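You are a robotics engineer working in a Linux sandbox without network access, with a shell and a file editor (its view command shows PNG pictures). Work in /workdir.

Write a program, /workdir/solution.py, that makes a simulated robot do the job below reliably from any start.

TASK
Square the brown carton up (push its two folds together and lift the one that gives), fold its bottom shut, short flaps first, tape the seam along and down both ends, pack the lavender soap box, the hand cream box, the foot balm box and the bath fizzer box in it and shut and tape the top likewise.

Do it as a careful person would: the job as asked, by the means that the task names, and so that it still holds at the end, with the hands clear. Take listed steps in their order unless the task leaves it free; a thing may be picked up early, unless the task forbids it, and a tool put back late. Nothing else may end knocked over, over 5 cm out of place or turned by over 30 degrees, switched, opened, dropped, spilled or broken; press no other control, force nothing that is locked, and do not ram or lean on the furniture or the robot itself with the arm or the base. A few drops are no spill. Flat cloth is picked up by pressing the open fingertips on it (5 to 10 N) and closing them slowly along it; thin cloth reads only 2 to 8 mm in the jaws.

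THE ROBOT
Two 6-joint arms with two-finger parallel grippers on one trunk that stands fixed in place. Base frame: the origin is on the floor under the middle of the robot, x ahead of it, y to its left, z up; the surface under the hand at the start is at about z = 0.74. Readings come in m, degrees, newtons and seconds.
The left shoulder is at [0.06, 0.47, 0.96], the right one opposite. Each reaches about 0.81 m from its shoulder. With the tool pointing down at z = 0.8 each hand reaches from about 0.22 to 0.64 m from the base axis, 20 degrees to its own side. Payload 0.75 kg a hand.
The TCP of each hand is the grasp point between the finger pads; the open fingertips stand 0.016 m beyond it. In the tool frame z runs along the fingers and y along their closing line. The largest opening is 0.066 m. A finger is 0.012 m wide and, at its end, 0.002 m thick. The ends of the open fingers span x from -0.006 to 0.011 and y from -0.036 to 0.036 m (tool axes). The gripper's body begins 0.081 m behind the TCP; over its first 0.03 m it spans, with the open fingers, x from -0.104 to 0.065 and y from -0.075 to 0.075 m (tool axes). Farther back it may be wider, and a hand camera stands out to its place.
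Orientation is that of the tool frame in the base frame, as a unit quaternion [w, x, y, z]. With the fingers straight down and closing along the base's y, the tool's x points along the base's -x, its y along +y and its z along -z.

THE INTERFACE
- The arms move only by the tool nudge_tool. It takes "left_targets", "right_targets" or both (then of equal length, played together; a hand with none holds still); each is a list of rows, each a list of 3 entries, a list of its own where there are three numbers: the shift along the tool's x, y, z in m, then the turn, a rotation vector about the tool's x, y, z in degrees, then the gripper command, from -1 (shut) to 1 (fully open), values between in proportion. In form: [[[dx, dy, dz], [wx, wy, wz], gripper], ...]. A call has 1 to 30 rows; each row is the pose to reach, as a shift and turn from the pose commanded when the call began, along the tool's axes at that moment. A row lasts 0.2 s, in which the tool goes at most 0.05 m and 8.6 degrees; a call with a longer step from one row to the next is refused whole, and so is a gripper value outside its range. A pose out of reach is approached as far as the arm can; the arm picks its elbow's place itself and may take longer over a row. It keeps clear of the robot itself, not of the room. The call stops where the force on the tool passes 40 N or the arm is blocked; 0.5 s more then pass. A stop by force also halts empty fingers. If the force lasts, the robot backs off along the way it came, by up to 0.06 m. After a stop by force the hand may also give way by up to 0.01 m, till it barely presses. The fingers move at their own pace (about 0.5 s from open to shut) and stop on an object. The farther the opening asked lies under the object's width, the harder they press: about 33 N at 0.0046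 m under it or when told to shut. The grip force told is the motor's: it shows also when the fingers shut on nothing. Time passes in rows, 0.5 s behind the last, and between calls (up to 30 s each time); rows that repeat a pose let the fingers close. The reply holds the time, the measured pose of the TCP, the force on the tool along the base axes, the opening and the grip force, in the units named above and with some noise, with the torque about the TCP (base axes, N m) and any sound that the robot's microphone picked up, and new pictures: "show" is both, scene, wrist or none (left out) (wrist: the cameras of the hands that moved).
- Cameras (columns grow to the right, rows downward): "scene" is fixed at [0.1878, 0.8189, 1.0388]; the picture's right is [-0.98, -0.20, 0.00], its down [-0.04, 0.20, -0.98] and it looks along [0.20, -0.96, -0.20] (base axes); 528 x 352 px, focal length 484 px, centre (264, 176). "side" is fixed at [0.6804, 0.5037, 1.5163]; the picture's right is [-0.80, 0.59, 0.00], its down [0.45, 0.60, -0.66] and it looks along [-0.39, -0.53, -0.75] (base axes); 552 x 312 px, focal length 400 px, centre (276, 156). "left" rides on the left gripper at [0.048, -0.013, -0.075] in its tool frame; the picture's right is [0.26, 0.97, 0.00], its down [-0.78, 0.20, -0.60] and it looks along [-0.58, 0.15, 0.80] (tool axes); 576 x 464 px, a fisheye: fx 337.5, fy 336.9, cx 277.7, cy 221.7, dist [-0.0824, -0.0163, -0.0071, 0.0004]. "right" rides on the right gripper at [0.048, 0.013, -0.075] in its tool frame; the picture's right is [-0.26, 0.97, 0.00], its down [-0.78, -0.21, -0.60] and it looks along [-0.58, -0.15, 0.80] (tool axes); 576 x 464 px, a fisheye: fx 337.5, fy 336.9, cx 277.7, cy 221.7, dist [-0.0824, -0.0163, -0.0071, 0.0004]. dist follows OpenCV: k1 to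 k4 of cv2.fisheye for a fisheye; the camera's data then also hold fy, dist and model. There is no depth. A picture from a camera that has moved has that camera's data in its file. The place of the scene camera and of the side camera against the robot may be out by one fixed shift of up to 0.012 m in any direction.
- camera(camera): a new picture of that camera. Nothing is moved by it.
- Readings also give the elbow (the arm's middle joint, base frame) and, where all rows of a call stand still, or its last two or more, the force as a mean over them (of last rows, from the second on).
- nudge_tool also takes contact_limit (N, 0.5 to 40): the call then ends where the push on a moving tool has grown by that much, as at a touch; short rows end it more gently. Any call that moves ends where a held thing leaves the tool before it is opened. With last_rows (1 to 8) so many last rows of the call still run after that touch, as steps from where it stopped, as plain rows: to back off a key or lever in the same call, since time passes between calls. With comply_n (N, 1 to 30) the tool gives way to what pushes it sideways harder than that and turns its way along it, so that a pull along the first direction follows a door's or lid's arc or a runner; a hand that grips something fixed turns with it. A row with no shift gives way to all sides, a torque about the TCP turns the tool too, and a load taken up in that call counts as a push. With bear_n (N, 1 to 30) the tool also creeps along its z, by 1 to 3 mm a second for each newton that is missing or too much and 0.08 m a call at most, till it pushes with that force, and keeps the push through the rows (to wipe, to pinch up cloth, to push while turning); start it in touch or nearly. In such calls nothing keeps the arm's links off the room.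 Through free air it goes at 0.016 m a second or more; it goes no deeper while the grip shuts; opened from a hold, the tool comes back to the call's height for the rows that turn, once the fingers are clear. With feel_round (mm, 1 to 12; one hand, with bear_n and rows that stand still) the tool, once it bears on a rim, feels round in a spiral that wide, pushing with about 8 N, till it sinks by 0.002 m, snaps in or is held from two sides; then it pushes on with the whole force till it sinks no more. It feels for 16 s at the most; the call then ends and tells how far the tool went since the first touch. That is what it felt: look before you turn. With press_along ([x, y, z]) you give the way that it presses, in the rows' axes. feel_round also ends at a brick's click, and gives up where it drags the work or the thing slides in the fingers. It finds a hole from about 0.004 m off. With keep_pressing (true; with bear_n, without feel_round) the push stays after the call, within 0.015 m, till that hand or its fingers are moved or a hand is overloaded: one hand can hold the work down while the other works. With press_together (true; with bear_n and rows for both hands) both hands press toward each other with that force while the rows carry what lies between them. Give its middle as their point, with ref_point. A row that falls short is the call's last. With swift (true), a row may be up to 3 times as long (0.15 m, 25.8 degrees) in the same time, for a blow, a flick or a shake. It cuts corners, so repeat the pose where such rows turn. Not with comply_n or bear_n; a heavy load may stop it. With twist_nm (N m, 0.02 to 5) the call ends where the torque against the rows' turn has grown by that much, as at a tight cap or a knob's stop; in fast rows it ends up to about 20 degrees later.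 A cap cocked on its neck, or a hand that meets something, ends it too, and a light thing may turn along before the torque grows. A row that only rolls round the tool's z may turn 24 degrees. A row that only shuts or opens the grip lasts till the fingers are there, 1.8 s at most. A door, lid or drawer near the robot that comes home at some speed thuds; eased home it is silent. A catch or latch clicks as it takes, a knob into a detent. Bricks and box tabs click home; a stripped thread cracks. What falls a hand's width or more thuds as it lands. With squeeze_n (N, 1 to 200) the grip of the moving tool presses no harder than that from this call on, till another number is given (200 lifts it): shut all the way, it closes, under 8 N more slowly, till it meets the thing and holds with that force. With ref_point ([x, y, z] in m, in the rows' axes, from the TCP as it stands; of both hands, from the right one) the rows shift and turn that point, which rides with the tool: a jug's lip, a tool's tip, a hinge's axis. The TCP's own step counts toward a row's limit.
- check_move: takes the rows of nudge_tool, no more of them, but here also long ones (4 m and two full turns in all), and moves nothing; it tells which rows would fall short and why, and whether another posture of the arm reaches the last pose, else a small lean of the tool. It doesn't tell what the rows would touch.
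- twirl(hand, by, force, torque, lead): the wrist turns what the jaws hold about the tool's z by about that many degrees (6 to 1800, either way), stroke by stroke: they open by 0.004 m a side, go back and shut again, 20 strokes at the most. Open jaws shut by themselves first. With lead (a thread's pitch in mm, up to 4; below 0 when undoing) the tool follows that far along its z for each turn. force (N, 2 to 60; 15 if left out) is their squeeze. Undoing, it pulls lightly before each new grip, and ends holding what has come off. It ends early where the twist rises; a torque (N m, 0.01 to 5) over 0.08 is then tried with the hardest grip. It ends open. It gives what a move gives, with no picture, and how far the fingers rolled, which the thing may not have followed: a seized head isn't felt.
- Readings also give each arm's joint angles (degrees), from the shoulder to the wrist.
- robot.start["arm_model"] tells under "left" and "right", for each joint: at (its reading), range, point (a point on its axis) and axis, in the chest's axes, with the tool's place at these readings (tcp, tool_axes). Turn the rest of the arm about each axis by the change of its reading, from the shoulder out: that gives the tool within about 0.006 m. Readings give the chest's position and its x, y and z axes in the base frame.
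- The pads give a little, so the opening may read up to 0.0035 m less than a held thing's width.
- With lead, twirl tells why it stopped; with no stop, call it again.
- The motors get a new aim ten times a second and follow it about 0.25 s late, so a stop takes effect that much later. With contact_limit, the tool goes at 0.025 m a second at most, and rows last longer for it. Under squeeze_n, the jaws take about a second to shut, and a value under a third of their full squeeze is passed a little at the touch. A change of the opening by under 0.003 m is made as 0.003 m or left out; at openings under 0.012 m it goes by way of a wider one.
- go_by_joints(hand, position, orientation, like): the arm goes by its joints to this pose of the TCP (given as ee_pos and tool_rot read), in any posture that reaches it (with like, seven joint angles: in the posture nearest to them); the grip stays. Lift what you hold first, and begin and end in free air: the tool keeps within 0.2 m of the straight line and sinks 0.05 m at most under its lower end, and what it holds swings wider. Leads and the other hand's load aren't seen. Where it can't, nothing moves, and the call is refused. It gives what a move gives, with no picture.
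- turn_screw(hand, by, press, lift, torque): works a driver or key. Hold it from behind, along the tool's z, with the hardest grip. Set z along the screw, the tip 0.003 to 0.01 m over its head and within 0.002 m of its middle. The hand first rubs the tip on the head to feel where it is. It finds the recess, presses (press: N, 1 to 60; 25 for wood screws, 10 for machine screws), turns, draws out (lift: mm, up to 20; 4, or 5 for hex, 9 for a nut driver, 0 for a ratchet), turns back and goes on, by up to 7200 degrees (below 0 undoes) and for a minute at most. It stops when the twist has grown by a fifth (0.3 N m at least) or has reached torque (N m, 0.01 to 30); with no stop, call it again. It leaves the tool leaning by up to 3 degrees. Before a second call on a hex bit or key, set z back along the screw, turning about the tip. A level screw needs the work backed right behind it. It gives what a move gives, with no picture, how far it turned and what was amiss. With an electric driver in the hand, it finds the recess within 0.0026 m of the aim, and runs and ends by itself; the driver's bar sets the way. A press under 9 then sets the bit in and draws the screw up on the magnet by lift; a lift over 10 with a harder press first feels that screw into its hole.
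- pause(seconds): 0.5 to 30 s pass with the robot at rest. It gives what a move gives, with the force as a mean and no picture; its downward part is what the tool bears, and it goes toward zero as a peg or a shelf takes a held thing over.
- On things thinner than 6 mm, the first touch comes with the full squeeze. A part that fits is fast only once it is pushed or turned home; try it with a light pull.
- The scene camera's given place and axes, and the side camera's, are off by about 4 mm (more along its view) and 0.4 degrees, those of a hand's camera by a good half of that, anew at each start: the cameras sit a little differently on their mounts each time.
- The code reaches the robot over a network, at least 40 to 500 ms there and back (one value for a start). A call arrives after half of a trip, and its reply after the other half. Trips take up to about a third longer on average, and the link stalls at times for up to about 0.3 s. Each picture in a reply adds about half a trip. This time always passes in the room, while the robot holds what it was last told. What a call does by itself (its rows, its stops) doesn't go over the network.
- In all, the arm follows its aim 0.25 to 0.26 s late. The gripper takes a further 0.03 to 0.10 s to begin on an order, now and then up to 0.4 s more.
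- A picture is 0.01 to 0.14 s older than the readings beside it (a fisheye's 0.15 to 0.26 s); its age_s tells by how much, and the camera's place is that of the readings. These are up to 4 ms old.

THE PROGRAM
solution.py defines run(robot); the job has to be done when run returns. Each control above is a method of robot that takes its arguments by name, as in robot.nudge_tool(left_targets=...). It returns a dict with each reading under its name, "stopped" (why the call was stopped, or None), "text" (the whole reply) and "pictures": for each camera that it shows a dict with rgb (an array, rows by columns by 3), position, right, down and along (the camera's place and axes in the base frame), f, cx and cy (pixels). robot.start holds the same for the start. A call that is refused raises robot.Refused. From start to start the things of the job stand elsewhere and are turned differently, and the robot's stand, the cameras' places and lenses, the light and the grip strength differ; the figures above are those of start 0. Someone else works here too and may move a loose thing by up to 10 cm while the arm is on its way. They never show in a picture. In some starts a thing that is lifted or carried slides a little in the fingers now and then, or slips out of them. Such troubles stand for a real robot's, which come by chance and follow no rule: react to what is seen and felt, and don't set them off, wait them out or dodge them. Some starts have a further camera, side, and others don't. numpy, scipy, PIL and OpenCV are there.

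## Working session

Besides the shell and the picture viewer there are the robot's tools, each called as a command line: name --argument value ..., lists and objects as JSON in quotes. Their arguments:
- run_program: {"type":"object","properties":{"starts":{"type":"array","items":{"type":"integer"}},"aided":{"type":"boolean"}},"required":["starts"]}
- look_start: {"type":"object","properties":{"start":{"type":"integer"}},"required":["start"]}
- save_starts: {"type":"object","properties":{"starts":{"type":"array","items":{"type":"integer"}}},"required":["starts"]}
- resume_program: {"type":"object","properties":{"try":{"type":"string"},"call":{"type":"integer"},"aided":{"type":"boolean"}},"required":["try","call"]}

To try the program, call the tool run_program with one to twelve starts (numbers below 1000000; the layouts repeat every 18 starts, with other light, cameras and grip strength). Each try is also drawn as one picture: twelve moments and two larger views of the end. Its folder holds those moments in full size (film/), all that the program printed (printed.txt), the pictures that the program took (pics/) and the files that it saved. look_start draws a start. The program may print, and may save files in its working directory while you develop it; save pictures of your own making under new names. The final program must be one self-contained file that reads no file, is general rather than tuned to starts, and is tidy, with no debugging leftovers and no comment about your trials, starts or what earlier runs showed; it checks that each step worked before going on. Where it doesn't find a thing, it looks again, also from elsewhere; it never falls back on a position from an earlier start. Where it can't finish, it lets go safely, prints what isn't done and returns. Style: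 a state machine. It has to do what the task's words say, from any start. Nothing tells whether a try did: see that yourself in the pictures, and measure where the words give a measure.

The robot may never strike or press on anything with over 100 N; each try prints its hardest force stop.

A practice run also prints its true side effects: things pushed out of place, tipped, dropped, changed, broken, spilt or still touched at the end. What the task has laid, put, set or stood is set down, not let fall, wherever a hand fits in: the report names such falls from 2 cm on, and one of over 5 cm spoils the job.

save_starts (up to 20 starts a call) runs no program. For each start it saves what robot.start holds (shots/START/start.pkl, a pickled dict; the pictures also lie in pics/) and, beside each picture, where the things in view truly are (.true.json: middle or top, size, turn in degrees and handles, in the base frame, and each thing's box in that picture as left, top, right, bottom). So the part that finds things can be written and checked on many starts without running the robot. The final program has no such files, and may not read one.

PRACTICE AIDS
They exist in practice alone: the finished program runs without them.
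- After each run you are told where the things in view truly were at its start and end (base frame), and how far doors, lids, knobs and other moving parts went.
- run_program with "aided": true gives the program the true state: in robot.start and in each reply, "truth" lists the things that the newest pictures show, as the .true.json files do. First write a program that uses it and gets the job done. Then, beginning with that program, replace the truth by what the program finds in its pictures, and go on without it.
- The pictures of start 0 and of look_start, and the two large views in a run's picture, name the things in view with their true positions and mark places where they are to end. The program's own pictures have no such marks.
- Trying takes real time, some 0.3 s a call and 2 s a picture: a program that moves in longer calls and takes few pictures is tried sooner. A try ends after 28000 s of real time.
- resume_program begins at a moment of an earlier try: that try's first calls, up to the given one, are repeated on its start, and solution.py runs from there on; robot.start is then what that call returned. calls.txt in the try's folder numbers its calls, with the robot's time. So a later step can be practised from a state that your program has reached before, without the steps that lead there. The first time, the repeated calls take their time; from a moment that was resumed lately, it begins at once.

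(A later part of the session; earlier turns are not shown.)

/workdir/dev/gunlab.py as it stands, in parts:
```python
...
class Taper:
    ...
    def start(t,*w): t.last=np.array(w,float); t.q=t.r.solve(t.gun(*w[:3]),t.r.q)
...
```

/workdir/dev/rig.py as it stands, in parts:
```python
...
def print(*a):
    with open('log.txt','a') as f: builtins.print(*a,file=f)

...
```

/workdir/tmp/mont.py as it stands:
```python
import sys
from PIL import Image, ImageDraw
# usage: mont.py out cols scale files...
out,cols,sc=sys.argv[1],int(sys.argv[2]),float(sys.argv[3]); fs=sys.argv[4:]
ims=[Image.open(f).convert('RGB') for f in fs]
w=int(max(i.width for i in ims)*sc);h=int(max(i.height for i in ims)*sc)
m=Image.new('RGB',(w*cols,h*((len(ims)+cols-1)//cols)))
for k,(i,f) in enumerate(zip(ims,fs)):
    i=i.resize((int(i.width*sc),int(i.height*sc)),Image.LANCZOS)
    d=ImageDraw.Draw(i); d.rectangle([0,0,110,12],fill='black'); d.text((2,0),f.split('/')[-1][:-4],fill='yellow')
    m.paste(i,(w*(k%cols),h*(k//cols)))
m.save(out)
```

run_program --starts '[0,1,2,5]' --aided true

```text
start 0: the program ran to its end; ended at 1407 s after 715 calls; force stops 0; side effects: none; picture: runs/078_start0/film.png
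truly, at the start (base frame, m): brown carton middle [0.369, -0.094, 0.742], turned -1.0 degrees; lavender soap box middle [0.457, 0.183, 0.759], turned 146.0 degrees; brown carton inside top [0.368, -0.139, 0.813], turned -1.0 degrees; hand cream box middle [0.405, 0.116, 0.761], turned 146.0 degrees; foot balm box middle [0.345, 0.263, 0.758], turned 146.0 degrees; bath fizzer box middle [0.291, 0.197, 0.769], turned 146.0 degrees; brown carton left bottom flap middle [0.337, -0.176, 0.748], turned to 0.0 degrees (shut 90.0, open 0.0); brown carton front bottom flap middle [0.367, -0.18, 0.742], turned to 0.0 degrees (shut 90.0, open 0.0); brown carton left wall middle [0.338, -0.093, 0.748], turned to 2.0 degrees (shut 90.0, open 0.0); brown carton back bottom flap middle [0.507, -0.182, 0.751], turned to 0.0 degrees (shut 90.0, open 0.0); brown carton back wall middle [0.508, -0.096, 0.751], turned to 178.0 degrees (shut 90.0, open 0.0); brown carton left top flap middle [0.34, -0.011, 0.748], turned to 0.0 degrees (shut 90.0, open 0.0); brown carton front top flap middle [0.37, -0.008, 0.742], turned to 0.0 degrees (shut 90.0, open 0.0); brown carton back top flap middle [0.51, -0.01, 0.751], turned to 0.0 degrees (shut 90.0, open 0.0); grey gift tray middle [0.378, 0.187, 0.746], turned 146.0 degrees; brown carton right top flap middle [0.54, -0.014, 0.744], turned to -0.0 degrees (shut 90.0, open 0.0)
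truly, at the end (base frame, m): brown carton middle [0.364, -0.175, 0.792], turned 161.0 degrees; tape gun middle [0.42, -0.54, 0.769], turned -12.0 degrees; brown carton front top flap middle [0.376, -0.141, 0.843], turned to 90.3 degrees (shut 90.0, open 0.0); grey gift tray middle [0.38, 0.184, 0.746], turned 147.0 degrees; brown carton left top flap middle [0.448, -0.128, 0.838], turned to 91.1 degrees (shut 90.0, open 0.0); brown carton right top flap middle [0.323, -0.085, 0.838], turned to 92.0 degrees (shut 90.0, open 0.0); brown carton back top flap middle [0.396, -0.072, 0.843], turned to 90.4 degrees (shut 90.0, open 0.0); brown carton left wall middle [0.482, -0.139, 0.792], turned to 88.8 degrees (shut 90.0, open 0.0)
truly, parts that move: brown carton left bottom flap turns from 90 (shut) to 0 (open) degrees: 0 at the start, 0 to 154.5 on the way, 89.7 at the end; brown carton front bottom flap turns from 90 (shut) to 0 (open) degrees: 0 at the start, 0 to 91 on the way, 90.3 at the end; brown carton left wall turns from 90 (shut) to 0 (open) degrees: 2 at the start, 2 to 135 on the way, 88.8 at the end; brown carton back bottom flap turns from 90 (shut) to 0 (open) degrees: 0 at the start, -8.4 to 90.7 on the way, 90.1 at the end; brown carton back wall turns from 90 (shut) to 0 (open) degrees: 178 at the start, 45 to 178 on the way, 91.2 at the end; brown carton left top flap turns from 90 (shut) to 0 (open) degrees: 0 at the start, 0 to 149.3 on the way, 91.1 at the end; brown carton front top flap turns from 90 (shut) to 0 (open) degrees: 0 at the start, -152 to 90.5 on the way, 90.3 at the end; brown carton back top flap turns from 90 (shut) to 0 (open) degrees: 0 at the start, -151.9 to 90.5 on the way, 90.4 at the end

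start 1: the program ran to its end; ended at 747 s after 358 calls; force stops 1, the hardest at 44 N; side effects: none; picture: runs/078_start1/film.png
truly, at the start (base frame, m): brown carton middle [0.446, -0.038, 0.742], turned -105.0 degrees; lavender soap box middle [0.355, 0.338, 0.759], turned -62.0 degrees; brown carton inside top [0.403, -0.027, 0.813], turned -105.0 degrees; hand cream box middle [0.432, 0.373, 0.761], turned -62.0 degrees; foot balm box middle [0.416, 0.214, 0.758], turned -62.0 degrees; bath fizzer box middle [0.494, 0.247, 0.769], turned -62.0 degrees; brown carton left bottom flap middle [0.374, 0.012, 0.748], turned to 0.0 degrees (shut 90.0, open 0.0); brown carton front bottom flap middle [0.362, -0.016, 0.742], turned to 0.0 degrees (shut 90.0, open 0.0); brown carton left wall middle [0.454, -0.009, 0.748], turned to 2.0 degrees (shut 90.0, open 0.0); brown carton back bottom flap middle [0.327, -0.152, 0.751], turned to 0.0 degrees (shut 90.0, open 0.0); brown carton back wall middle [0.41, -0.174, 0.751], turned to 178.0 degrees (shut 90.0, open 0.0); brown carton right bottom flap middle [0.323, -0.182, 0.744], turned to -0.0 degrees (shut 90.0, open 0.0); brown carton left top flap middle [0.533, -0.03, 0.748], turned to 0.0 degrees (shut 90.0, open 0.0); brown carton front top flap middle [0.529, -0.06, 0.742], turned to 0.0 degrees (shut 90.0, open 0.0); brown carton right wall middle [0.402, -0.203, 0.744], turned to 2.0 degrees (shut 90.0, open 0.0); brown carton back top flap middle [0.494, -0.196, 0.751], turned to 0.0 degrees (shut 90.0, open 0.0)
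truly, at the end (base frame, m): brown carton middle [0.481, 0.064, 0.75], turned -101.0 degrees; lavender soap box middle [0.353, 0.338, 0.759], turned -61.0 degrees; brown carton inside top [0.436, 0.067, 0.821], turned -101.0 degrees; hand cream box middle [0.431, 0.374, 0.761], turned -61.0 degrees; foot balm box middle [0.417, 0.22, 0.758], turned -65.0 degrees; bath fizzer box middle [0.494, 0.249, 0.769], turned -61.0 degrees; tape gun middle [0.47, -0.43, 0.769], turned 0.0 degrees; grey gift tray middle [0.421, 0.298, 0.746], turned -61.0 degrees; brown carton left bottom flap middle [0.407, 0.118, 0.795], turned to 0.0 degrees (shut 90.0, open 0.0)
truly, parts that move: brown carton left bottom flap turns from 90 (shut) to 0 (open) degrees: 0 at the start, 0 to 0 on the way, 0 at the end; brown carton front bottom flap turns from 90 (shut) to 0 (open) degrees: 0 at the start, 0 to 0.7 on the way, 0.7 at the end; brown carton left wall turns from 90 (shut) to 0 (open) degrees: 2 at the start, 2 to 91.5 on the way, 33.4 at the end; brown carton back bottom flap turns from 90 (shut) to 0 (open) degrees: 0 at the start, 0 to 0 on the way, 0 at the end; brown carton back wall turns from 90 (shut) to 0 (open) degrees: 178 at the start, 88.5 to 178 on the way, 146.6 at the end; brown carton right bottom flap turns from 90 (shut) to 0 (open) degrees: -0 at the start, -0 to -0 on the way, 0 at the end; brown carton left top flap turns from 90 (shut) to 0 (open) degrees: 0 at the start, 0 to 0 on the way, 0 at the end; brown carton front top flap turns from 90 (shut) to 0 (open) degrees: 0 at the start, 0 to 1.2 on the way, 1.1 at the end

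start 2: the program ran to its end; ended at 1513 s after 712 calls; force stops 2, the hardest at 45 N; side effects: care carton right is still touched; picture: runs/078_start2/film.png
truly, at the start (base frame, m): brown carton middle [0.293, -0.215, 0.742], turned -79.0 degrees; lavender soap box middle [0.372, 0.223, 0.759], turned -113.0 degrees; brown carton inside top [0.249, -0.224, 0.813], turned -79.0 degrees; hand cream box middle [0.448, 0.184, 0.761], turned -113.0 degrees; foot balm box middle [0.314, 0.097, 0.758], turned -113.0 degrees; bath fizzer box middle [0.389, 0.057, 0.769], turned -113.0 degrees; grey gift tray middle [0.382, 0.145, 0.746], turned -113.0 degrees; brown carton back top flap middle [0.404, -0.336, 0.751], turned to 0.0 degrees (shut 90.0, open 0.0); brown carton right top flap middle [0.406, -0.366, 0.744], turned to -0.0 degrees (shut 90.0, open 0.0); brown carton back wall middle [0.32, -0.353, 0.751], turned to 178.0 degrees (shut 90.0, open 0.0); brown carton right wall middle [0.326, -0.382, 0.744], turned to 2.0 degrees (shut 90.0, open 0.0); carton leaflet middle [0.677, -0.307, 0.873], turned -89.0 degrees; tape gun middle [0.38, -0.595, 0.769], turned 16.0 degrees; brown carton left top flap middle [0.368, -0.17, 0.748], turned to 0.0 degrees (shut 90.0, open 0.0); brown carton right bottom flap middle [0.245, -0.398, 0.744], turned to -0.0 degrees (shut 90.0, open 0.0); brown carton back bottom flap middle [0.235, -0.369, 0.751], turned to 0.0 degrees (shut 90.0, open 0.0)
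truly, at the end (base frame, m): brown carton middle [0.349, -0.145, 0.792], turned -136.0 degrees; lavender soap box middle [0.372, 0.24, 0.759], turned -110.0 degrees; brown carton inside top [0.3, -0.093, 0.748], turned -136.0 degrees; hand cream box middle [0.448, 0.199, 0.761], turned -112.0 degrees; foot balm box middle [0.316, 0.109, 0.758], turned -111.0 degrees; bath fizzer box middle [0.392, 0.071, 0.769], turned -112.0 degrees; tape gun middle [0.382, -0.597, 0.769], turned 16.0 degrees; brown carton right top flap middle [0.225, -0.165, 0.875], turned to 0.0 degrees (shut 90.0, open 0.0); brown carton front top flap middle [0.373, -0.17, 0.854], turned to -71.5 degrees (shut 90.0, open 0.0); brown carton right wall middle [0.225, -0.165, 0.792], turned to 88.4 degrees (shut 90.0, open 0.0); grey gift tray middle [0.384, 0.158, 0.746], turned -111.0 degrees; brown carton right bottom flap middle [0.25, -0.14, 0.751], turned to 99.2 degrees (shut 90.0, open 0.0)
truly, parts that move: brown carton back top flap turns from 90 (shut) to 0 (open) degrees: 0 at the start, -97.4 to 1 on the way, -55.1 at the end; brown carton right top flap turns from 90 (shut) to 0 (open) degrees: -0 at the start, -0 to -0 on the way, 0 at the end; brown carton back wall turns from 90 (shut) to 0 (open) degrees: 178 at the start, 45 to 178 on the way, 91.6 at the end; brown carton right wall turns from 90 (shut) to 0 (open) degrees: 2 at the start, 2 to 135 on the way, 88.4 at the end; brown carton left top flap turns from 90 (shut) to 0 (open) degrees: 0 at the start, 0 to 6.1 on the way, 0.9 at the end; brown carton right bottom flap turns from 90 (shut) to 0 (open) degrees: -0 at the start, -0 to 172 on the way, 99.2 at the end; brown carton back bottom flap turns from 90 (shut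) to 0 (open) degrees: 0 at the start, -7.9 to 90.9 on the way, 90.5 at the end; brown carton left wall turns from 90 (shut) to 0 (open) degrees: 2 at the start, 2 to 135 on the way, 88.4 at the end

start 5: the program ran to its end; ended at 1844 s after 1032 calls; force stops 2, the hardest at 40 N; side effects: none; picture: runs/078_start5/film.png
truly, at the start (base frame, m): brown carton middle [0.452, -0.243, 0.742], turned -113.0 degrees; lavender soap box middle [0.405, 0.017, 0.759], turned 37.0 degrees; brown carton inside top [0.411, -0.225, 0.813], turned -113.0 degrees; hand cream box middle [0.359, 0.089, 0.761], turned 37.0 degrees; foot balm box middle [0.518, 0.096, 0.758], turned 37.0 degrees; bath fizzer box middle [0.474, 0.169, 0.769], turned 37.0 degrees; brown carton back bottom flap middle [0.318, -0.338, 0.751], turned to 0.0 degrees (shut 90.0, open 0.0); brown carton front bottom flap middle [0.373, -0.209, 0.742], turned to 0.0 degrees (shut 90.0, open 0.0); brown carton left bottom flap middle [0.388, -0.183, 0.748], turned to 0.0 degrees (shut 90.0, open 0.0); brown carton back wall middle [0.398, -0.371, 0.751], turned to 178.0 degrees (shut 90.0, open 0.0); brown carton right bottom flap middle [0.31, -0.367, 0.744], turned to -0.0 degrees (shut 90.0, open 0.0); brown carton left wall middle [0.464, -0.215, 0.748], turned to 2.0 degrees (shut 90.0, open 0.0); brown carton right wall middle [0.386, -0.399, 0.744], turned to 2.0 degrees (shut 90.0, open 0.0); brown carton back top flap middle [0.477, -0.405, 0.751], turned to 0.0 degrees (shut 90.0, open 0.0); grey gift tray middle [0.435, 0.09, 0.746], turned 37.0 degrees; brown carton front top flap middle [0.532, -0.276, 0.742], turned to 0.0 degrees (shut 90.0, open 0.0)
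truly, at the end (base frame, m): brown carton middle [0.46, -0.229, 0.792], turned 175.0 degrees; brown carton front top flap middle [0.463, -0.194, 0.843], turned to 90.3 degrees (shut 90.0, open 0.0); tape gun middle [0.513, -0.549, 0.769], turned 22.0 degrees; brown carton right top flap middle [0.398, -0.151, 0.838], turned to 91.5 degrees (shut 90.0, open 0.0); brown carton right wall middle [0.362, -0.149, 0.792], turned to 87.9 degrees (shut 90.0, open 0.0); brown carton back top flap middle [0.464, -0.121, 0.843], turned to 90.4 degrees (shut 90.0, open 0.0)
truly, parts that move: brown carton back bottom flap turns from 90 (shut) to 0 (open) degrees: 0 at the start, -8.8 to 90.6 on the way, 90 at the end; brown carton front bottom flap turns from 90 (shut) to 0 (open) degrees: 0 at the start, -2.1 to 90.5 on the way, 90 at the end; brown carton left bottom flap turns from 90 (shut) to 0 (open) degrees: 0 at the start, 0 to 152.1 on the way, 89.7 at the end; brown carton back wall turns from 90 (shut) to 0 (open) degrees: 178 at the start, 45 to 178 on the way, 92.1 at the end; brown carton right bottom flap turns from 90 (shut) to 0 (open) degrees: -0 at the start, -0 to 165.3 on the way, 89.7 at the end; brown carton left wall turns from 90 (shut) to 0 (open) degrees: 2 at the start, 2 to 135 on the way, 87.9 at the end; brown carton right wall turns from 90 (shut) to 0 (open) degrees: 2 at the start, 2 to 135 on the way, 87.9 at the end; brown carton back top flap turns from 90 (shut) to 0 (open) degrees: 0 at the start, -152 to 90.4 on the way, 90.4 at the end
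```

```bash
cd /workdir && for k in 0 1; do echo "=== $k"; grep -v "^SNAP\|cpu\|   ! \|^#" runs/078_start$k/log.txt | cut -c1-170; done
```

```text
=== 0
>> survey
>> calibrate
   flat true [ 0.369 -0.094  0.74 ] -1.0 est-true [3. 1. 0.] -1.1
>> take stock
   flat true [ 0.369 -0.094  0.74 ] -1.0 est-true [3. 1. 0.] -1.1
   tray true [0.378, 0.187, 0.746] 146.0 est-true [-4. -5. -6.]
    hand cream box [0.405, 0.116, 0.761] 146.0 [-4. -3.] 1
    lavender soap box [0.457, 0.183, 0.759] 146.0 [-4. -4.] 1
    foot balm box [0.345, 0.263, 0.758] 146.0 [-4. -5.] 0
    bath fizzer box [0.291, 0.197, 0.769] 146.0 [-3. -5.] 1
>> clear tray
   flat true [ 0.369 -0.094  0.74 ] -1.0 est-true [3. 1. 0.] -1.1
   tray true [0.384, 0.293, 0.746] 146.0 est-true [-6. -4. -6.]
    hand cream box [0.411, 0.222, 0.761] 146.0 [-4. -4.] 1
    lavender soap box [0.463, 0.289, 0.759] 146.0 [-6. -3.] 1
    foot balm box [0.351, 0.37, 0.758] 146.0 [-6. -6.] 1
    bath fizzer box [0.297, 0.303, 0.769] 146.0 [-5. -4.] 0
>> align flat
   flat true [ 0.379 -0.077  0.74 ] -83.0 est-true [-4. -3.  0.] -7.0
>> sight flat
   flat true [ 0.379 -0.077  0.74 ] -83.0 est-true [-2. -4.  0.] -0.3
>> open flat
   fit#178 [ 0.344 -0.154  0.814] yaw -83.6 skew 54.3 [ 0. -0.  5. -4.] share 0.73 n 491 moved [9. 0.]
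   box#181 [ 0.397 -0.15   0.78 ] yaw -86.2 up [-0.267 -0.962 -0.053] rms 21.4 bbf=0 btf=0 bw=146 fbf=0 lbf=0 ltf=0 lw=33 rbf=0 rtf=0 rw=33
   est centre [ 0.394 -0.148  0.814] yaw -83.6 skew 54.3 [ 0. -0.  5. -4.]
>> straighten
   fit#200 [ 0.341 -0.112  0.814] yaw -85.7 skew 0.8 [-2. -2.  3.  2.] share 0.86 n 333 moved [ 3. 16.]
   box#203 [ 0.393 -0.105  0.814] yaw -85.7 up [-0.004 -1.     0.   ] rms 0.8 bbf=0 btf=0 bw=90 fbf=0 ftf=0 lbf=0 ltf=0 lw=89 rbf=0 rtf=0 rw=89
   est centre [ 0.391 -0.108  0.814] yaw -85.7 skew 0.8 [-2. -2.  3.  2.]
>> stand up
   fit#218 [ 0.384 -0.102  0.911] yaw -69.7 skew 3.1 [1. 0. 5. 2.] share 0.85 n 464 moved [ 4. -2.]
   box#221 [ 0.385 -0.099  0.861] yaw -70.4 up [-0.001  0.002 -1.   ] rms 1.1 bbf=0 bw=92 fbf=0 ftf=1 lbf=0 ltf=0 lw=87 rbf=0 rtf=0 rw=87
   est centre [ 0.384 -0.102  0.861] yaw -69.7 skew 3.1 [1. 0. 5. 2.]
>> fold short flaps
   box#238 [ 0.387 -0.104  0.861] yaw -74.3 up [ 0.001 -0.002 -1.   ] rms 1.2 bbf=0 btf=1 bw=92 fbf=0 lbf=103 ltf=0 lw=87 rbf=104 rtf=0 rw=87
   est centre [ 0.384 -0.102  0.861] yaw 110.3 skew 0.0 [ 5. 90.  1. 90.]
>> fold long flaps
   fit#247 [ 0.386 -0.105  0.911] yaw 106.2 skew 2.8 [-0. 97.  3. 90.] share 0.78 n 381 moved [ 2. -3.]
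   fit#260 [ 0.398 -0.081  0.911] yaw 167.2 skew 2.4 [-0. 94.  1. 90.] share 0.75 n 429 moved [ 3. -1.]
   box#270 [ 0.395 -0.083  0.861] yaw -13.9 up [-0.003  0.    -1.   ] rms 0.9 bbf=90 btf=-1 bw=91 fbf=91 ftf=2 lbf=102 ltf=0 lw=88 rbf=97 rw=88
   est centre [ 0.398 -0.081  0.861] yaw 167.2 skew 2.4 [90. 94. 90. 90.]
>> fetch gun
   fit#278 [ 0.394 -0.082  0.911] yaw 166.5 skew 1.5 [ 93.  96.  98. 109.] share 0.84 n 403 moved [-3. -1.]
>> tape
>> tape end
   box#348 [ 0.395 -0.081  0.861] yaw -13.8 up [ 0.001 -0.002 -1.   ] rms 1.0 bbf=90 btf=0 bw=91 fbf=90 lbf=98 ltf=0 lw=88 rbf=97 rtf=0 rw=88
   est centre [ 0.394 -0.082  0.861] yaw 166.5 skew 1.5 [ 93.  96.  98. 109.]
>> return gun
   box#371 [ 0.395 -0.081  0.861] yaw -13.9 up [-0.003  0.    -1.   ] rms 1.0 bbf=90 btf=0 bw=91 fbf=90 ftf=0 lbf=96 ltf=0 lw=88 rbf=97 rw=88
   est centre [ 0.394 -0.082  0.861] yaw 166.5 skew 1.5 [ 93.  96.  98. 109.]
>> turn over
   fit#378 [ 0.394 -0.083  0.911] yaw 166.4 skew 1.8 [ 92.  83.  86. 109.] share 0.73 n 481 moved [-0. -1.]
   fit#398 [ 0.39  -0.087  0.845] yaw 168.1 skew -1.9 [2. 1. 1. 0.] share 0.69 n 360 moved [-4. -4.]
   box#401 [ 0.392 -0.084  0.792] yaw 168.4 up [ 0.001 -0.002  1.   ] rms 1.0 bbf=90 btf=0 bw=91 ftf=0 lbf=94 ltf=0 lw=88 rbf=96 rtf=0 rw=88
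   est centre [ 0.39  -0.087  0.794] yaw 168.1 skew -1.9 [2. 1. 1. 0.]
>> spread flaps
   fit#417 [ 0.311 -0.007  0.845] yaw 174.4 skew -2.1 [4. 5. 1. 2.] share 0.87 n 379 moved [ 1. -5.]
   fit#429 [ 0.308 -0.007  0.845] yaw 173.9 skew -0.4 [-73.   3. -76.   1.] share 0.79 n 324 moved [-3. -0.]
   box#432 [ 0.309 -0.005  0.792] yaw 174.7 up [ 0.002 -0.001  1.   ] rms 1.1 bbf=90 btf=-78 bw=91 fbf=90 ftf=-78 ltf=0 lw=88 rbf=96 rtf=0 rw=88
   est centre [ 0.308 -0.007  0.794] yaw 173.9 skew -0.4 [-73.   3. -76.   1.]
   tray true [0.384, 0.293, 0.746] 146.0 est-true [-6. -4. -6.]
    hand cream box [0.411, 0.222, 0.761] 146.0 [-4. -4.] 1
    lavender soap box [0.463, 0.289, 0.759] 146.0 [-6. -3.] 1
    foot balm box [0.351, 0.37, 0.758] 146.0 [-6. -6.] 1
    bath fizzer box [0.297, 0.303, 0.769] 146.0 [-5. -4.] 0
>> pick box
>> set box
   box#453 [ 0.309 -0.005  0.792] yaw 174.6 up [ 0.001 -0.003  1.   ] rms 1.1 bbf=90 btf=-78 bw=91 ftf=-78 lbf=92 ltf=0 lw=88 rbf=93 rtf=0 rw=88
   est centre [ 0.308 -0.007  0.794] yaw 173.9 skew -0.4 [-73.   3. -76.   1.]
>> pick box
>> set box
   box#477 [ 0.309 -0.005  0.792] yaw 174.7 up [-0.003  0.001  1.   ] rms 1.1 bbf=90 btf=-78 bw=91 fbf=90 ftf=-78 lbf=91 ltf=0 lw=88 rtf=0 rw=88
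   est centre [ 0.308 -0.007  0.794] yaw 173.9 skew -0.4 [-73.   3. -76.   1.]
>> pick box
>> set box
   box#499 [ 0.309 -0.005  0.792] yaw 174.7 up [ 0.002 -0.001  1.   ] rms 1.1 bbf=90 btf=-78 bw=91 fbf=90 ftf=-78 ltf=0 lw=88 rbf=91 rtf=0 rw=88
   est centre [ 0.308 -0.007  0.794] yaw 173.9 skew -0.4 [-73.   3. -76.   1.]
>> pick box
>> set box
   fit#529 [ 0.308 -0.007  0.845] yaw 173.9 skew -0.9 [-77.   1. -78.   1.] share 0.84 n 325 moved [-1. -0.]
   box#532 [ 0.309 -0.005  0.792] yaw 174.6 up [-0.     0.003  1.   ] rms 1.1 btf=-78 bw=91 fbf=90 ftf=-78 lbf=91 ltf=0 lw=88 rbf=91 rtf=0 rw=88
   est centre [ 0.308 -0.007  0.794] yaw 173.9 skew -0.9 [-77.   1. -78.   1.]
    hand cream box in carton [ -1. -38.  19.] yaw -178 tilt 0
    lavender soap box in carton [-57.  19.  16.] yaw -87 tilt 1
    foot balm box in carton [56. 21. 16.] yaw -90 tilt 1
    bath fizzer box in carton [ 2. 20. 22.] yaw -0 tilt 0
>> fold short flaps
   fit#547 [ 0.385 -0.111  0.845] yaw 158.4 skew -0.7 [-80.   3. -76.   3.] share 0.71 n 319 moved [-0. -1.]
   box#564 [ 0.386 -0.109  0.792] yaw 161.3 up [-0.     0.003  1.   ] rms 1.0 btf=-78 bw=91 fbf=90 ftf=-78 lbf=90 ltf=89 lw=88 rbf=90 rtf=91 rw=88
   est centre [ 0.385 -0.111  0.794] yaw 158.4 skew -0.7 [-80.  90. -76.  90.]
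>> fold long flaps
   fit#573 [ 0.383 -0.112  0.845] yaw 160.3 skew -0.5 [-78. 102. -78.  90.] share 0.85 n 242 moved [-1. -1.]
   box#584 [ 0.386 -0.107  0.792] yaw 161.6 up [-0.003  0.001  1.   ] rms 0.9 btf=90 bw=91 ftf=90 lbf=89 ltf=92 lw=88 rtf=91 rw=88
   est centre [ 0.383 -0.112  0.794] yaw 160.3 skew -0.5 [ 90. 102.  90.  90.]
>> fetch gun
   fit#592 [ 0.388 -0.109  0.845] yaw 162.0 skew 0.6 [ 92. 102.  90.  86.] share 0.76 n 447 moved [4. 3.]
>> tape
>> tape end
   box#653 [ 0.386 -0.107  0.792] yaw 161.7 up [-0.003  0.001  1.   ] rms 0.9 btf=90 bw=91 ftf=90 lbf=89 ltf=91 lw=88 rtf=92 rw=88
   est centre [ 0.388 -0.109  0.794] yaw 162.0 skew 0.6 [ 92. 102.  90.  86.]
>> return gun
   box#675 [ 0.386 -0.107  0.792] yaw 161.7 up [-0.003  0.001  1.   ] rms 0.9 btf=90 bw=91 ftf=90 lbf=89 ltf=91 lw=88 rtf=92 rw=88
   est centre [ 0.388 -0.109  0.794] yaw 162.0 skew 0.6 [ 92. 102.  90.  86.]
>> clear carton
   fit#682 [ 0.384 -0.109  0.845] yaw 160.5 skew -1.5 [ 87. 117.  88.  86.] share 0.76 n 441 moved [-4. -0.]
   box#685 [ 0.386 -0.106  0.792] yaw 161.8 up [-0.  0.  1.] rms 0.9 btf=90 bw=91 ftf=90 ltf=91 lw=88 rtf=92 rw=88
   est centre [ 0.384 -0.109  0.794] yaw 160.5 skew -1.5 [ 87. 117.  88.  86.]
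>> return tray
   box#709 [ 0.386 -0.106  0.792] yaw 161.8 up [-0.  0.  1.] rms 0.9 btf=90 bw=91 ftf=90 ltf=91 lw=88 rtf=92 rw=88
   est centre [ 0.384 -0.109  0.794] yaw 160.5 skew -1.5 [ 87. 117.  88.  86.]
   tray true [0.38, 0.184, 0.746] 147.0 est-true [-3. -3. -6.]
>> finish
   box#715 [ 0.386 -0.107  0.792] yaw 161.8 up [-0.001  0.001  1.   ] rms 1.0 btf=90 ftf=90 ltf=91 lw=88 rtf=92
   est centre [ 0.384 -0.109  0.794] yaw 160.5 skew -1.5 [ 87. 117.  88.  86.]
=== 1
>> survey
>> calibrate
   flat true [ 0.446 -0.039  0.74 ] -105.0 est-true [ 3. -9.  0.] -0.8
>> take stock
   flat true [ 0.446 -0.039  0.74 ] -105.0 est-true [ 3. -9.  0.] -0.8
   tray true [0.422, 0.297, 0.746] -62.0 est-true [ 1. -8. -6.]
    hand cream box [0.432, 0.373, 0.761] -62.0 [-1. -6.] 0
    lavender soap box [0.355, 0.338, 0.759] -62.0 [ 1. -8.] 0
    foot balm box [0.416, 0.214, 0.758] -62.0 [-1. -5.] 1
    bath fizzer box [0.494, 0.247, 0.769] -62.0 [-1. -6.] 0
>> clear tray
   flat true [ 0.446 -0.039  0.74 ] -105.0 est-true [ 3. -9.  0.] -0.8
   tray true [0.419, 0.344, 0.746] -61.0 est-true [ 1. -8. -6.]
    hand cream box [0.428, 0.42, 0.761] -61.0 [ 1. -8.] -1
    lavender soap box [0.351, 0.384, 0.759] -61.0 [ 2. -6.] -1
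    foot balm box [0.413, 0.261, 0.758] -61.0 [ 0. -6.] -1
    bath fizzer box [0.491, 0.295, 0.769] -61.0 [-1. -7.] 1
>> align flat
   flat true [ 0.446 -0.039  0.74 ] -105.0 est-true [ 3. -9.  0.] -0.8
>> sight flat
   flat true [ 0.446 -0.039  0.74 ] -105.0 est-true [-1. -9.  0.] -0.4
>> open flat
   fit#169 [ 0.384 -0.097  0.814] yaw -104.8 skew 53.3 [ 2.  5. -2. -5.] share 0.73 n 435 moved [6. 4.]
   box#172 [ 0.434 -0.111  0.783] yaw -101.2 up [-0.309 -0.946  0.097] rms 21.4 bbf=0 btf=0 bw=145 ftf=1 lbf=0 lw=34 rbf=0 rtf=0 rw=34
   est centre [ 0.433 -0.11   0.814] yaw -104.8 skew 53.3 [ 2.  5. -2. -5.]
>> straighten
   fit#190 [0.462 0.017 0.814] yaw 164.2 skew -3.1 [-7. -1.  0. -4.] share 0.24 n 389 moved [ 77. 111.]
   fit#196 [ 0.447 -0.034  0.814] yaw -14.0 skew 1.8 [3. 2. 4. 0.] share 0.45 n 343 moved [63. 59.]
   fit#202 [ 0.421 -0.005  0.814] yaw -103.1 skew -8.6 [-3. 26.  3.  0.] share 0.45 n 381 moved [37. 88.]
   box#205 [0.469 0.003 0.782] yaw -105.2 up [-0.326 -0.944 -0.056] rms 21.6 bbf=0 btf=0 bw=146 fbf=0 lbf=0 ltf=0 lw=33 rbf=0 rtf=0 rw=33
   est centre [ 0.47  -0.017  0.814] yaw -103.1 skew -8.6 [-3. 26.  3.  0.]
>> stand up
   TROUBLE the fingers missed the flap ['step', 'stand_up', 'pinch', 'expect']
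>>   failed: the fingers missed the flap
   box#214 [0.469 0.003 0.782] yaw -105.2 up [-0.326 -0.944 -0.056] rms 21.6 bbf=0 btf=0 bw=146 fbf=0 lbf=0 ltf=0 lw=33 rbf=0 rtf=0 rw=33
   est centre [ 0.47  -0.017  0.814] yaw -103.1 skew -8.6 [-3. 26.  3.  0.]
>> draw back
   box#222 [0.469 0.003 0.782] yaw -105.2 up [-0.326 -0.944 -0.056] rms 21.6 bbf=0 btf=0 bw=146 fbf=0 lbf=0 ltf=0 lw=33 rbf=0 rtf=0 rw=33
   est centre [ 0.47  -0.017  0.814] yaw -103.1 skew -8.6 [-3. 26.  3.  0.]
>> look again
   fit#230 [0.421 0.015 0.814] yaw -103.3 skew -15.3 [-7. 28.  9. -6.] share 0.26 n 374 moved [-0. 21.]
   fit#230 [ 0.427 -0.048  0.814] yaw -90.4 skew 5.9 [ 3. -6.  1.  9.] share 0.18 n 385 moved [  9. -32.]
   fit#230 [ 0.403 -0.058  0.814] yaw -102.1 skew 12.0 [-2. -1. 11.  0.] share 0.03 n 410 moved [ -8. -12.]
   fit#230 [0.423 0.01  0.814] yaw -102.1 skew 58.9 [4. 4. 4. 4.] share 0.38 n 475 moved [18. 80.]
   fit#230 [ 0.455 -0.041  0.911] yaw -69.7 skew 3.2 [-13.  -8.   6.  -5.] share 0.23 n 437 moved [ 34. -35.]
   fit#236 [ 0.444 -0.032  0.814] yaw -14.2 skew -0.9 [15. 35.  3. 14.] share 0.34 n 412 moved [ 23. -26.]
   fit#236 [0.471 0.081 0.814] yaw 175.8 skew -0.6 [28. 11. 17. 12.] share 0.28 n 408 moved [53. 97.]
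   fit#236 [ 0.464 -0.056  0.814] yaw -15.7 skew 22.1 [20.  1. -7. -3.] share 0.33 n 454 moved [53. -9.]
   fit#236 [ 0.413 -0.015  0.814] yaw -104.8 skew 54.6 [-4.  9. 11. 18.] share 0.26 n 499 moved [ 7. 55.]
   fit#236 [0.436 0.062 0.911] yaw -103.5 skew -3.1 [ -6.  -5.  -0. -30.] share 0.25 n 400 moved [15. 67.]
   fit#242 [0.463 0.016 0.814] yaw 164.4 skew -11.7 [-27.  36.   3.  -4.] share 0.21 n 319 moved [42. 21.]
   fit#242 [ 0.402 -0.036  0.814] yaw -108.1 skew 0.1 [30. -7.  2. -5.] share 0.13 n 292 moved [-16. -20.]
   fit#242 [0.457 0.017 0.814] yaw 163.9 skew 15.3 [ -9.  -4.   0. -17.] share 0.18 n 314 moved [46. 64.]
   fit#242 [0.419 0.008 0.814] yaw -102.8 skew 54.0 [-5.  1.  0.  6.] share 0.50 n 436 moved [13. 79.]
   fit#242 [ 0.436 -0.037  0.911] yaw -124.6 skew -1.2 [ 8.  8. 11.  0.] share 0.13 n 223 moved [ 15. -31.]
   box#245 [0.469 0.003 0.782] yaw -105.2 up [-0.326 -0.944 -0.056] rms 21.6 bbf=0 btf=0 bw=146 fbf=0 lbf=0 ltf=0 lw=33 rbf=0 rtf=0 rw=33
   est centre [ 0.468 -0.003  0.814] yaw -102.8 skew 54.0 [-5.  1.  0.  6.]
   tray true [0.419, 0.344, 0.746] -61.0 est-true [ 1. -8. -6.]
    hand cream box [0.428, 0.42, 0.761] -61.0 [ 1. -8.] -1
    lavender soap box [0.351, 0.384, 0.759] -61.0 [ 2. -6.] -1
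    foot balm box [0.413, 0.261, 0.758] -61.0 [ 0. -6.] -1
    bath fizzer box [0.491, 0.295, 0.769] -61.0 [-1. -7.] 1
>> straighten
   TROUBLE the right hand cannot reach [ 0.44  -0.145  0.881] ['step', 'straighten', 'go', 'expect']
>>   failed: the right hand cannot reach [ 0.44  -0.145  0.881]
   box#251 [0.471 0.011 0.784] yaw -100.3 up [-0.367 -0.93   0.003] rms 22.2 bbf=0 bw=146 fbf=0 ftf=1 lbf=0 ltf=0 lw=33 rbf=0 rw=33
   est centre [ 0.468 -0.003  0.814] yaw -102.8 skew 54.0 [-5.  1.  0.  6.]
>> draw back
   box#259 [0.471 0.011 0.784] yaw -100.3 up [-0.367 -0.93   0.003] rms 22.2 bbf=0 bw=146 fbf=0 ftf=1 lbf=0 ltf=0 lw=33 rbf=0 rw=33
   est centre [ 0.468 -0.003  0.814] yaw -102.8 skew 54.0 [-5.  1.  0.  6.]
>> look again
   fit#267 [0.424 0.025 0.814] yaw -103.5 skew 55.0 [-1.  2. 12. -8.] share 0.71 n 468 moved [ 5. 16.]
   fit#267 [0.435 0.067 0.814] yaw -103.5 skew -2.4 [-0.  7.  8.  7.] share 0.35 n 391 moved [2. 1.]
   fit#267 [0.422 0.031 0.814] yaw -103.5 skew 26.0 [22.  1. 19.  4.] share 0.40 n 423 moved [-4. -5.]
   fit#267 [0.424 0.025 0.814] yaw -103.5 skew 55.0 [-1.  2. 12. -8.] share 0.71 n 468 moved [ 4. 13.]
   fit#267 [ 0.467 -0.005  0.911] yaw -26.8 skew 2.1 [10. -4. 14. -4.] share 0.15 n 433 moved [ 48. -13.]
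   box#270 [0.471 0.011 0.784] yaw -100.3 up [-0.367 -0.93   0.003] rms 22.2 bbf=0 bw=146 fbf=0 ftf=1 lbf=0 ltf=0 lw=33 rbf=0 rw=33
   est centre [0.473 0.013 0.814] yaw -103.5 skew 55.0 [-1.  2. 12. -8.]
   tray true [0.419, 0.344, 0.746] -61.0 est-true [ 1. -8. -6.]
    hand cream box [0.428, 0.42, 0.761] -61.0 [ 1. -8.] -1
    lavender soap box [0.351, 0.384, 0.759] -61.0 [ 2. -6.] -1
    foot balm box [0.413, 0.261, 0.758] -61.0 [ 0. -6.] -1
    bath fizzer box [0.491, 0.295, 0.769] -61.0 [-1. -7.] 1
>> straighten
   TROUBLE the right hand cannot reach [ 0.443 -0.13   0.879] ['step', 'straighten', 'go', 'expect']
>>   failed: the right hand cannot reach [ 0.443 -0.13   0.879]
   box#276 [0.466 0.006 0.772] yaw -109.0 up [-0.44  -0.882 -0.167] rms 21.1 bbf=0 btf=0 bw=146 fbf=0 lbf=0 ltf=0 lw=33 rbf=0
   est centre [0.473 0.013 0.814] yaw -103.5 skew 55.0 [-1.  2. 12. -8.]
>> draw back
   box#284 [0.471 0.013 0.767] yaw -102.6 up [-0.608 -0.794 -0.001] rms 20.1 bbf=0 btf=0 bw=146 fbf=0 ftf=1 lbf=0 ltf=0 lw=33
   est centre [0.473 0.013 0.814] yaw -103.5 skew 55.0 [-1.  2. 12. -8.]
>> look again
   fit#292 [0.42  0.007 0.814] yaw -103.3 skew 55.9 [ 7.  0. -1.  2.] share 0.55 n 428 moved [ -4. -18.]
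   fit#292 [ 0.439 -0.061  0.814] yaw -27.0 skew -1.6 [-16.  13.   3.  -9.] share 0.22 n 409 moved [   1. -144.]
   fit#292 [ 0.437 -0.081  0.814] yaw -14.2 skew 17.0 [ 0. 12. 16.  4.] share 0.19 n 415 moved [   6. -134.]
   fit#292 [0.424 0.027 0.814] yaw -103.4 skew 56.0 [ -3.   4.  -8. -11.] share 0.66 n 424 moved [-1. -1.]
   fit#292 [ 0.46  -0.048  0.911] yaw -99.9 skew 4.4 [13. -4. -3. -1.] share 0.16 n 371 moved [ 36. -72.]
   box#295 [0.468 0.004 0.777] yaw -107.1 up [-0.37 -0.92 -0.13] rms 21.7 bbf=0 btf=0 bw=146 fbf=0 lbf=0 ltf=0 lw=33 rbf=0 rw=33
   est centre [0.473 0.015 0.814] yaw -103.4 skew 56.0 [ -3.   4.  -8. -11.]
   tray true [0.419, 0.344, 0.746] -61.0 est-true [ 1. -8. -6.]
    hand cream box [0.428, 0.42, 0.761] -61.0 [ 1. -8.] -1
    lavender soap box [0.351, 0.384, 0.759] -61.0 [ 2. -6.] -1
    foot balm box [0.413, 0.261, 0.758] -61.0 [ 0. -6.] -1
    bath fizzer box [0.491, 0.295, 0.769] -61.0 [-1. -7.] 1
>> straighten
   TROUBLE the right hand cannot reach [ 0.443 -0.128  0.877] ['step', 'straighten', 'go', 'expect']
>>   failed: the right hand cannot reach [ 0.443 -0.128  0.877]
   box#301 [0.47  0.007 0.78 ] yaw -103.8 up [-0.337 -0.938 -0.082] rms 21.6 bbf=0 bw=146 fbf=0 lbf=0 ltf=0 lw=33 rbf=0 rw=33
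   est centre [0.473 0.015 0.814] yaw -103.4 skew 56.0 [ -3.   4.  -8. -11.]
>> draw back
   box#309 [0.472 0.012 0.779] yaw -100.7 up [-0.441 -0.897 -0.031] rms 22.2 bbf=0 bw=146 fbf=0 ftf=1 lbf=0 ltf=0 lw=33 rbf=0
   est centre [0.473 0.015 0.814] yaw -103.4 skew 56.0 [ -3.   4.  -8. -11.]
>> look again
   fit#317 [0.423 0.031 0.814] yaw -102.8 skew 52.3 [ 12.   2. -14. -23.] share 0.63 n 485 moved [-1.  4.]
   fit#317 [0.435 0.066 0.814] yaw -103.5 skew -3.8 [-1.  5.  3. -6.] share 0.32 n 455 moved [ -4. -20.]
   fit#317 [0.493 0.026 0.814] yaw 167.3 skew 29.9 [-16.   7.   5.   2.] share 0.34 n 422 moved [ 62. -30.]
   fit#317 [0.42  0.032 0.814] yaw -102.7 skew 51.4 [22. 18. 26. -4.] share 0.59 n 434 moved [-5.  0.]
   fit#317 [ 0.452 -0.037  0.911] yaw -102.9 skew 1.2 [  2. -10.  -1.  22.] share 0.10 n 408 moved [ 28. -64.]
   box#320 [ 0.468 -0.002  0.778] yaw -102.5 up [-0.275 -0.961 -0.   ] rms 20.3 bbf=0 btf=0 bw=146 lbf=0 ltf=0 lw=33 rbf=0 rtf=0 rw=33
   est centre [0.472 0.02  0.814] yaw -102.8 skew 52.3 [ 12.   2. -14. -23.]
   tray true [0.419, 0.344, 0.746] -61.0 est-true [ 1. -8. -6.]
    hand cream box [0.428, 0.42, 0.761] -61.0 [ 1. -8.] -1
    lavender soap box [0.351, 0.384, 0.759] -61.0 [ 2. -6.] -1
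    foot balm box [0.413, 0.261, 0.758] -61.0 [ 0. -6.] -1
    bath fizzer box [0.491, 0.295, 0.769] -61.0 [-1. -7.] 1
>> straighten
   TROUBLE the right hand cannot reach [ 0.444 -0.122  0.885] ['step', 'straighten', 'go', 'expect']
>>   failed: the right hand cannot reach [ 0.444 -0.122  0.885]
   box#326 [0.468 0.006 0.773] yaw -106.9 up [-0.434 -0.897 -0.084] rms 21.6 bbf=0 btf=0 bw=146 fbf=0 lbf=0 ltf=0 lw=33 rw=33
   est centre [0.472 0.02  0.814] yaw -102.8 skew 52.3 [ 12.   2. -14. -23.]
>> give up
>> Not done: shutting and taping the bottom; packing the hand cream box; packing the lavender soap box; packing the foot balm box; packing the bath fizzer box; shutting a
   box#358 [0.464 0.025 0.794] yaw -93.8 up [-0.361 -0.845  0.395] rms 16.1 lbf=0
   est centre [0.472 0.02  0.814] yaw -102.8 skew 52.3 [ 12.   2. -14. -23.]
```

View /workdir/runs/078_start0/film.png

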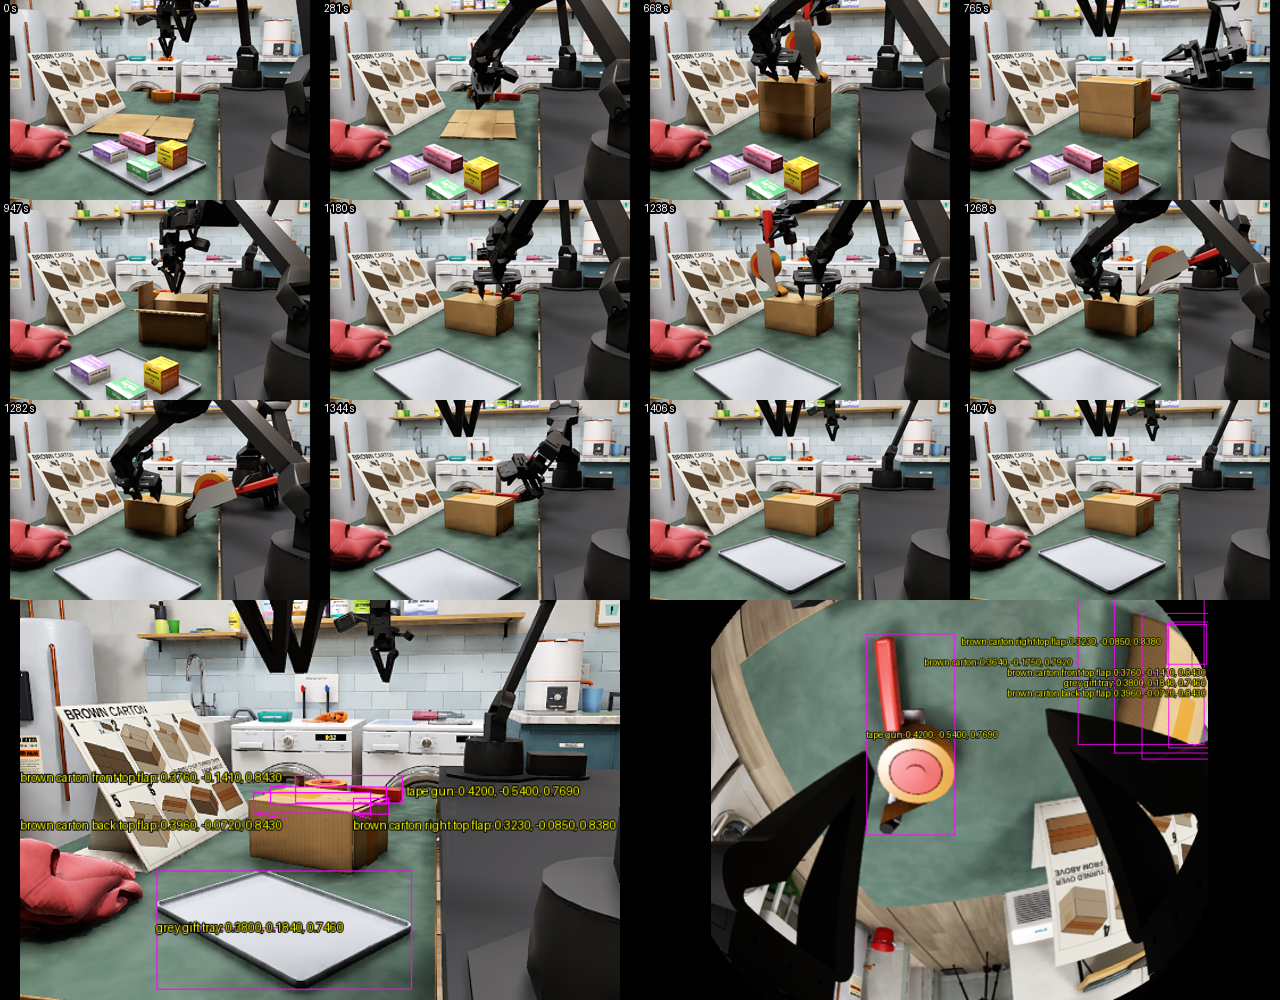

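```bash
cd /workdir && cat > tmp/sm.py <<'EOF'
"""compact summary of a run's logs: sm.py run [starts]"""
import sys,glob,re
for d in sorted(glob.glob('/workdir/runs/%s_start*'%sys.argv[1]),key=lambda d:int(re.findall(r'start(\d+)',d)[0])):
    k=re.findall(r'start(\d+)',d)[0]
    if sys.argv[2:] and k not in sys.argv[2:]: continue
    out=[]; n='0'; 
    for l in open(d+'/log.txt'):
        l=l.rstrip()
        if l.startswith('SNAP'): n=l.split()[3]
        elif l.startswith('>>   failed'): out.append('\n     !! '+l[13:110]+'\n    ')
        elif l.startswith('>> Not done'): out.append('NOT DONE')
        elif l.startswith('>> '): w=l[3:].split(); out.append((w[0][:5]+''.join(x[0].upper() for x in w[1:]))+':'+n)
        elif 'Traceback' in l or 'Error' in l: out.append('\n  CRASH '+l[:150])
        elif l.startswith('   ! '):
            c=l.split()[1]
            for w,t in (('thud','THUD'),('passed its limit','F40'),('blocked','BLOCK'),('out of reach','REACH'),('crack','CRACK')):
                if w in l: out.append('<%s@%s>'%(t,c))
    print('==',k,' '.join(out))
EOF
python3 tmp/sm.py 078 2 5; python3 tmp/mont.py tmp/a.png 2 0.8 runs/078_start0/t_*.png runs/078_start2/t_*.png runs/078_start5/t_*.png
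```

```text
== 2 surve:0 calib:16 takeS:89 clearT:91 alignF:110 sightF:118 alignF:150 sightF:161 openF:191 strai:213 standU:236 foldSF:256 foldLF:272 fetchG:306 tape:325 tapeE:353 returG:377 turnO:400 spreaF:430 <F40@450> 
     !! the hands were stopped: stopped in row 16 (left hand): the force on the tool passed its limit at 
     drawB:454 lookA:462 spreaF:481 
     !! the carton could not be brought to its place
     drawB:542 lookA:550 spreaF:569 <F40@592> <REACH@592> 
     !! the hands were stopped: stopped in row 16 (left hand): the force on the tool passed its limit at 
     drawB:596 lookA:604 spreaF:623 
     !! the carton could not be brought to its place
     giveU:683 NOT DONE
== 5 surve:0 calib:16 takeS:80 clearT:82 alignF:104 sightF:113 openF:144 strai:169 standU:191 foldSF:210 foldLF:226 fetchG:259 tape:278 tapeE:309 returG:330 turnO:352 spreaF:382 pickB:417 setB:429 pickB:439 setB:454 pickB:464 setB:475 pickB:485 setB:499 foldSF:516 foldLF:549 fetchG:568 tape:592 tapeE:623 <REACH@636> 
     !! the tape gun was stopped: a row fell short
     drawB:640 <REACH@643> <REACH@646> lookA:656 foldLF:667 fetchG:688 tape:713 tapeE:743 <REACH@757> 
     !! the tape gun was stopped: a row fell short
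     drawB:761 <REACH@764> <REACH@767> <REACH@768> <REACH@769> 
     !! the right hand was stopped on its way: a row fell short
     drawB:773 <REACH@777> <REACH@778> lookA:788 foldLF:799 fetchG:818 tape:849 
     !! the right hand cannot reach [ 0.654 -0.153  1.013]
     drawB:853 lookA:866 foldLF:877 <F40@887> 
     !! the hands were stopped: stopped in row 3 (left hand): the force on the tool passed its limit at 4
     drawB:891 lookA:898 foldLF:909 
     !! the left hand cannot reach [ 0.396 -0.147  0.84 ]
     drawB:919 lookA:927 foldLF:937 <F40@953> 
     !! the hands were stopped: stopped in row 10 (left hand): the force on the tool passed its limit at 
     drawB:957 lookA:965 foldLF:976 
     !! the left hand cannot reach [ 0.401 -0.166  0.805]
     giveU:986 NOT DONE
```

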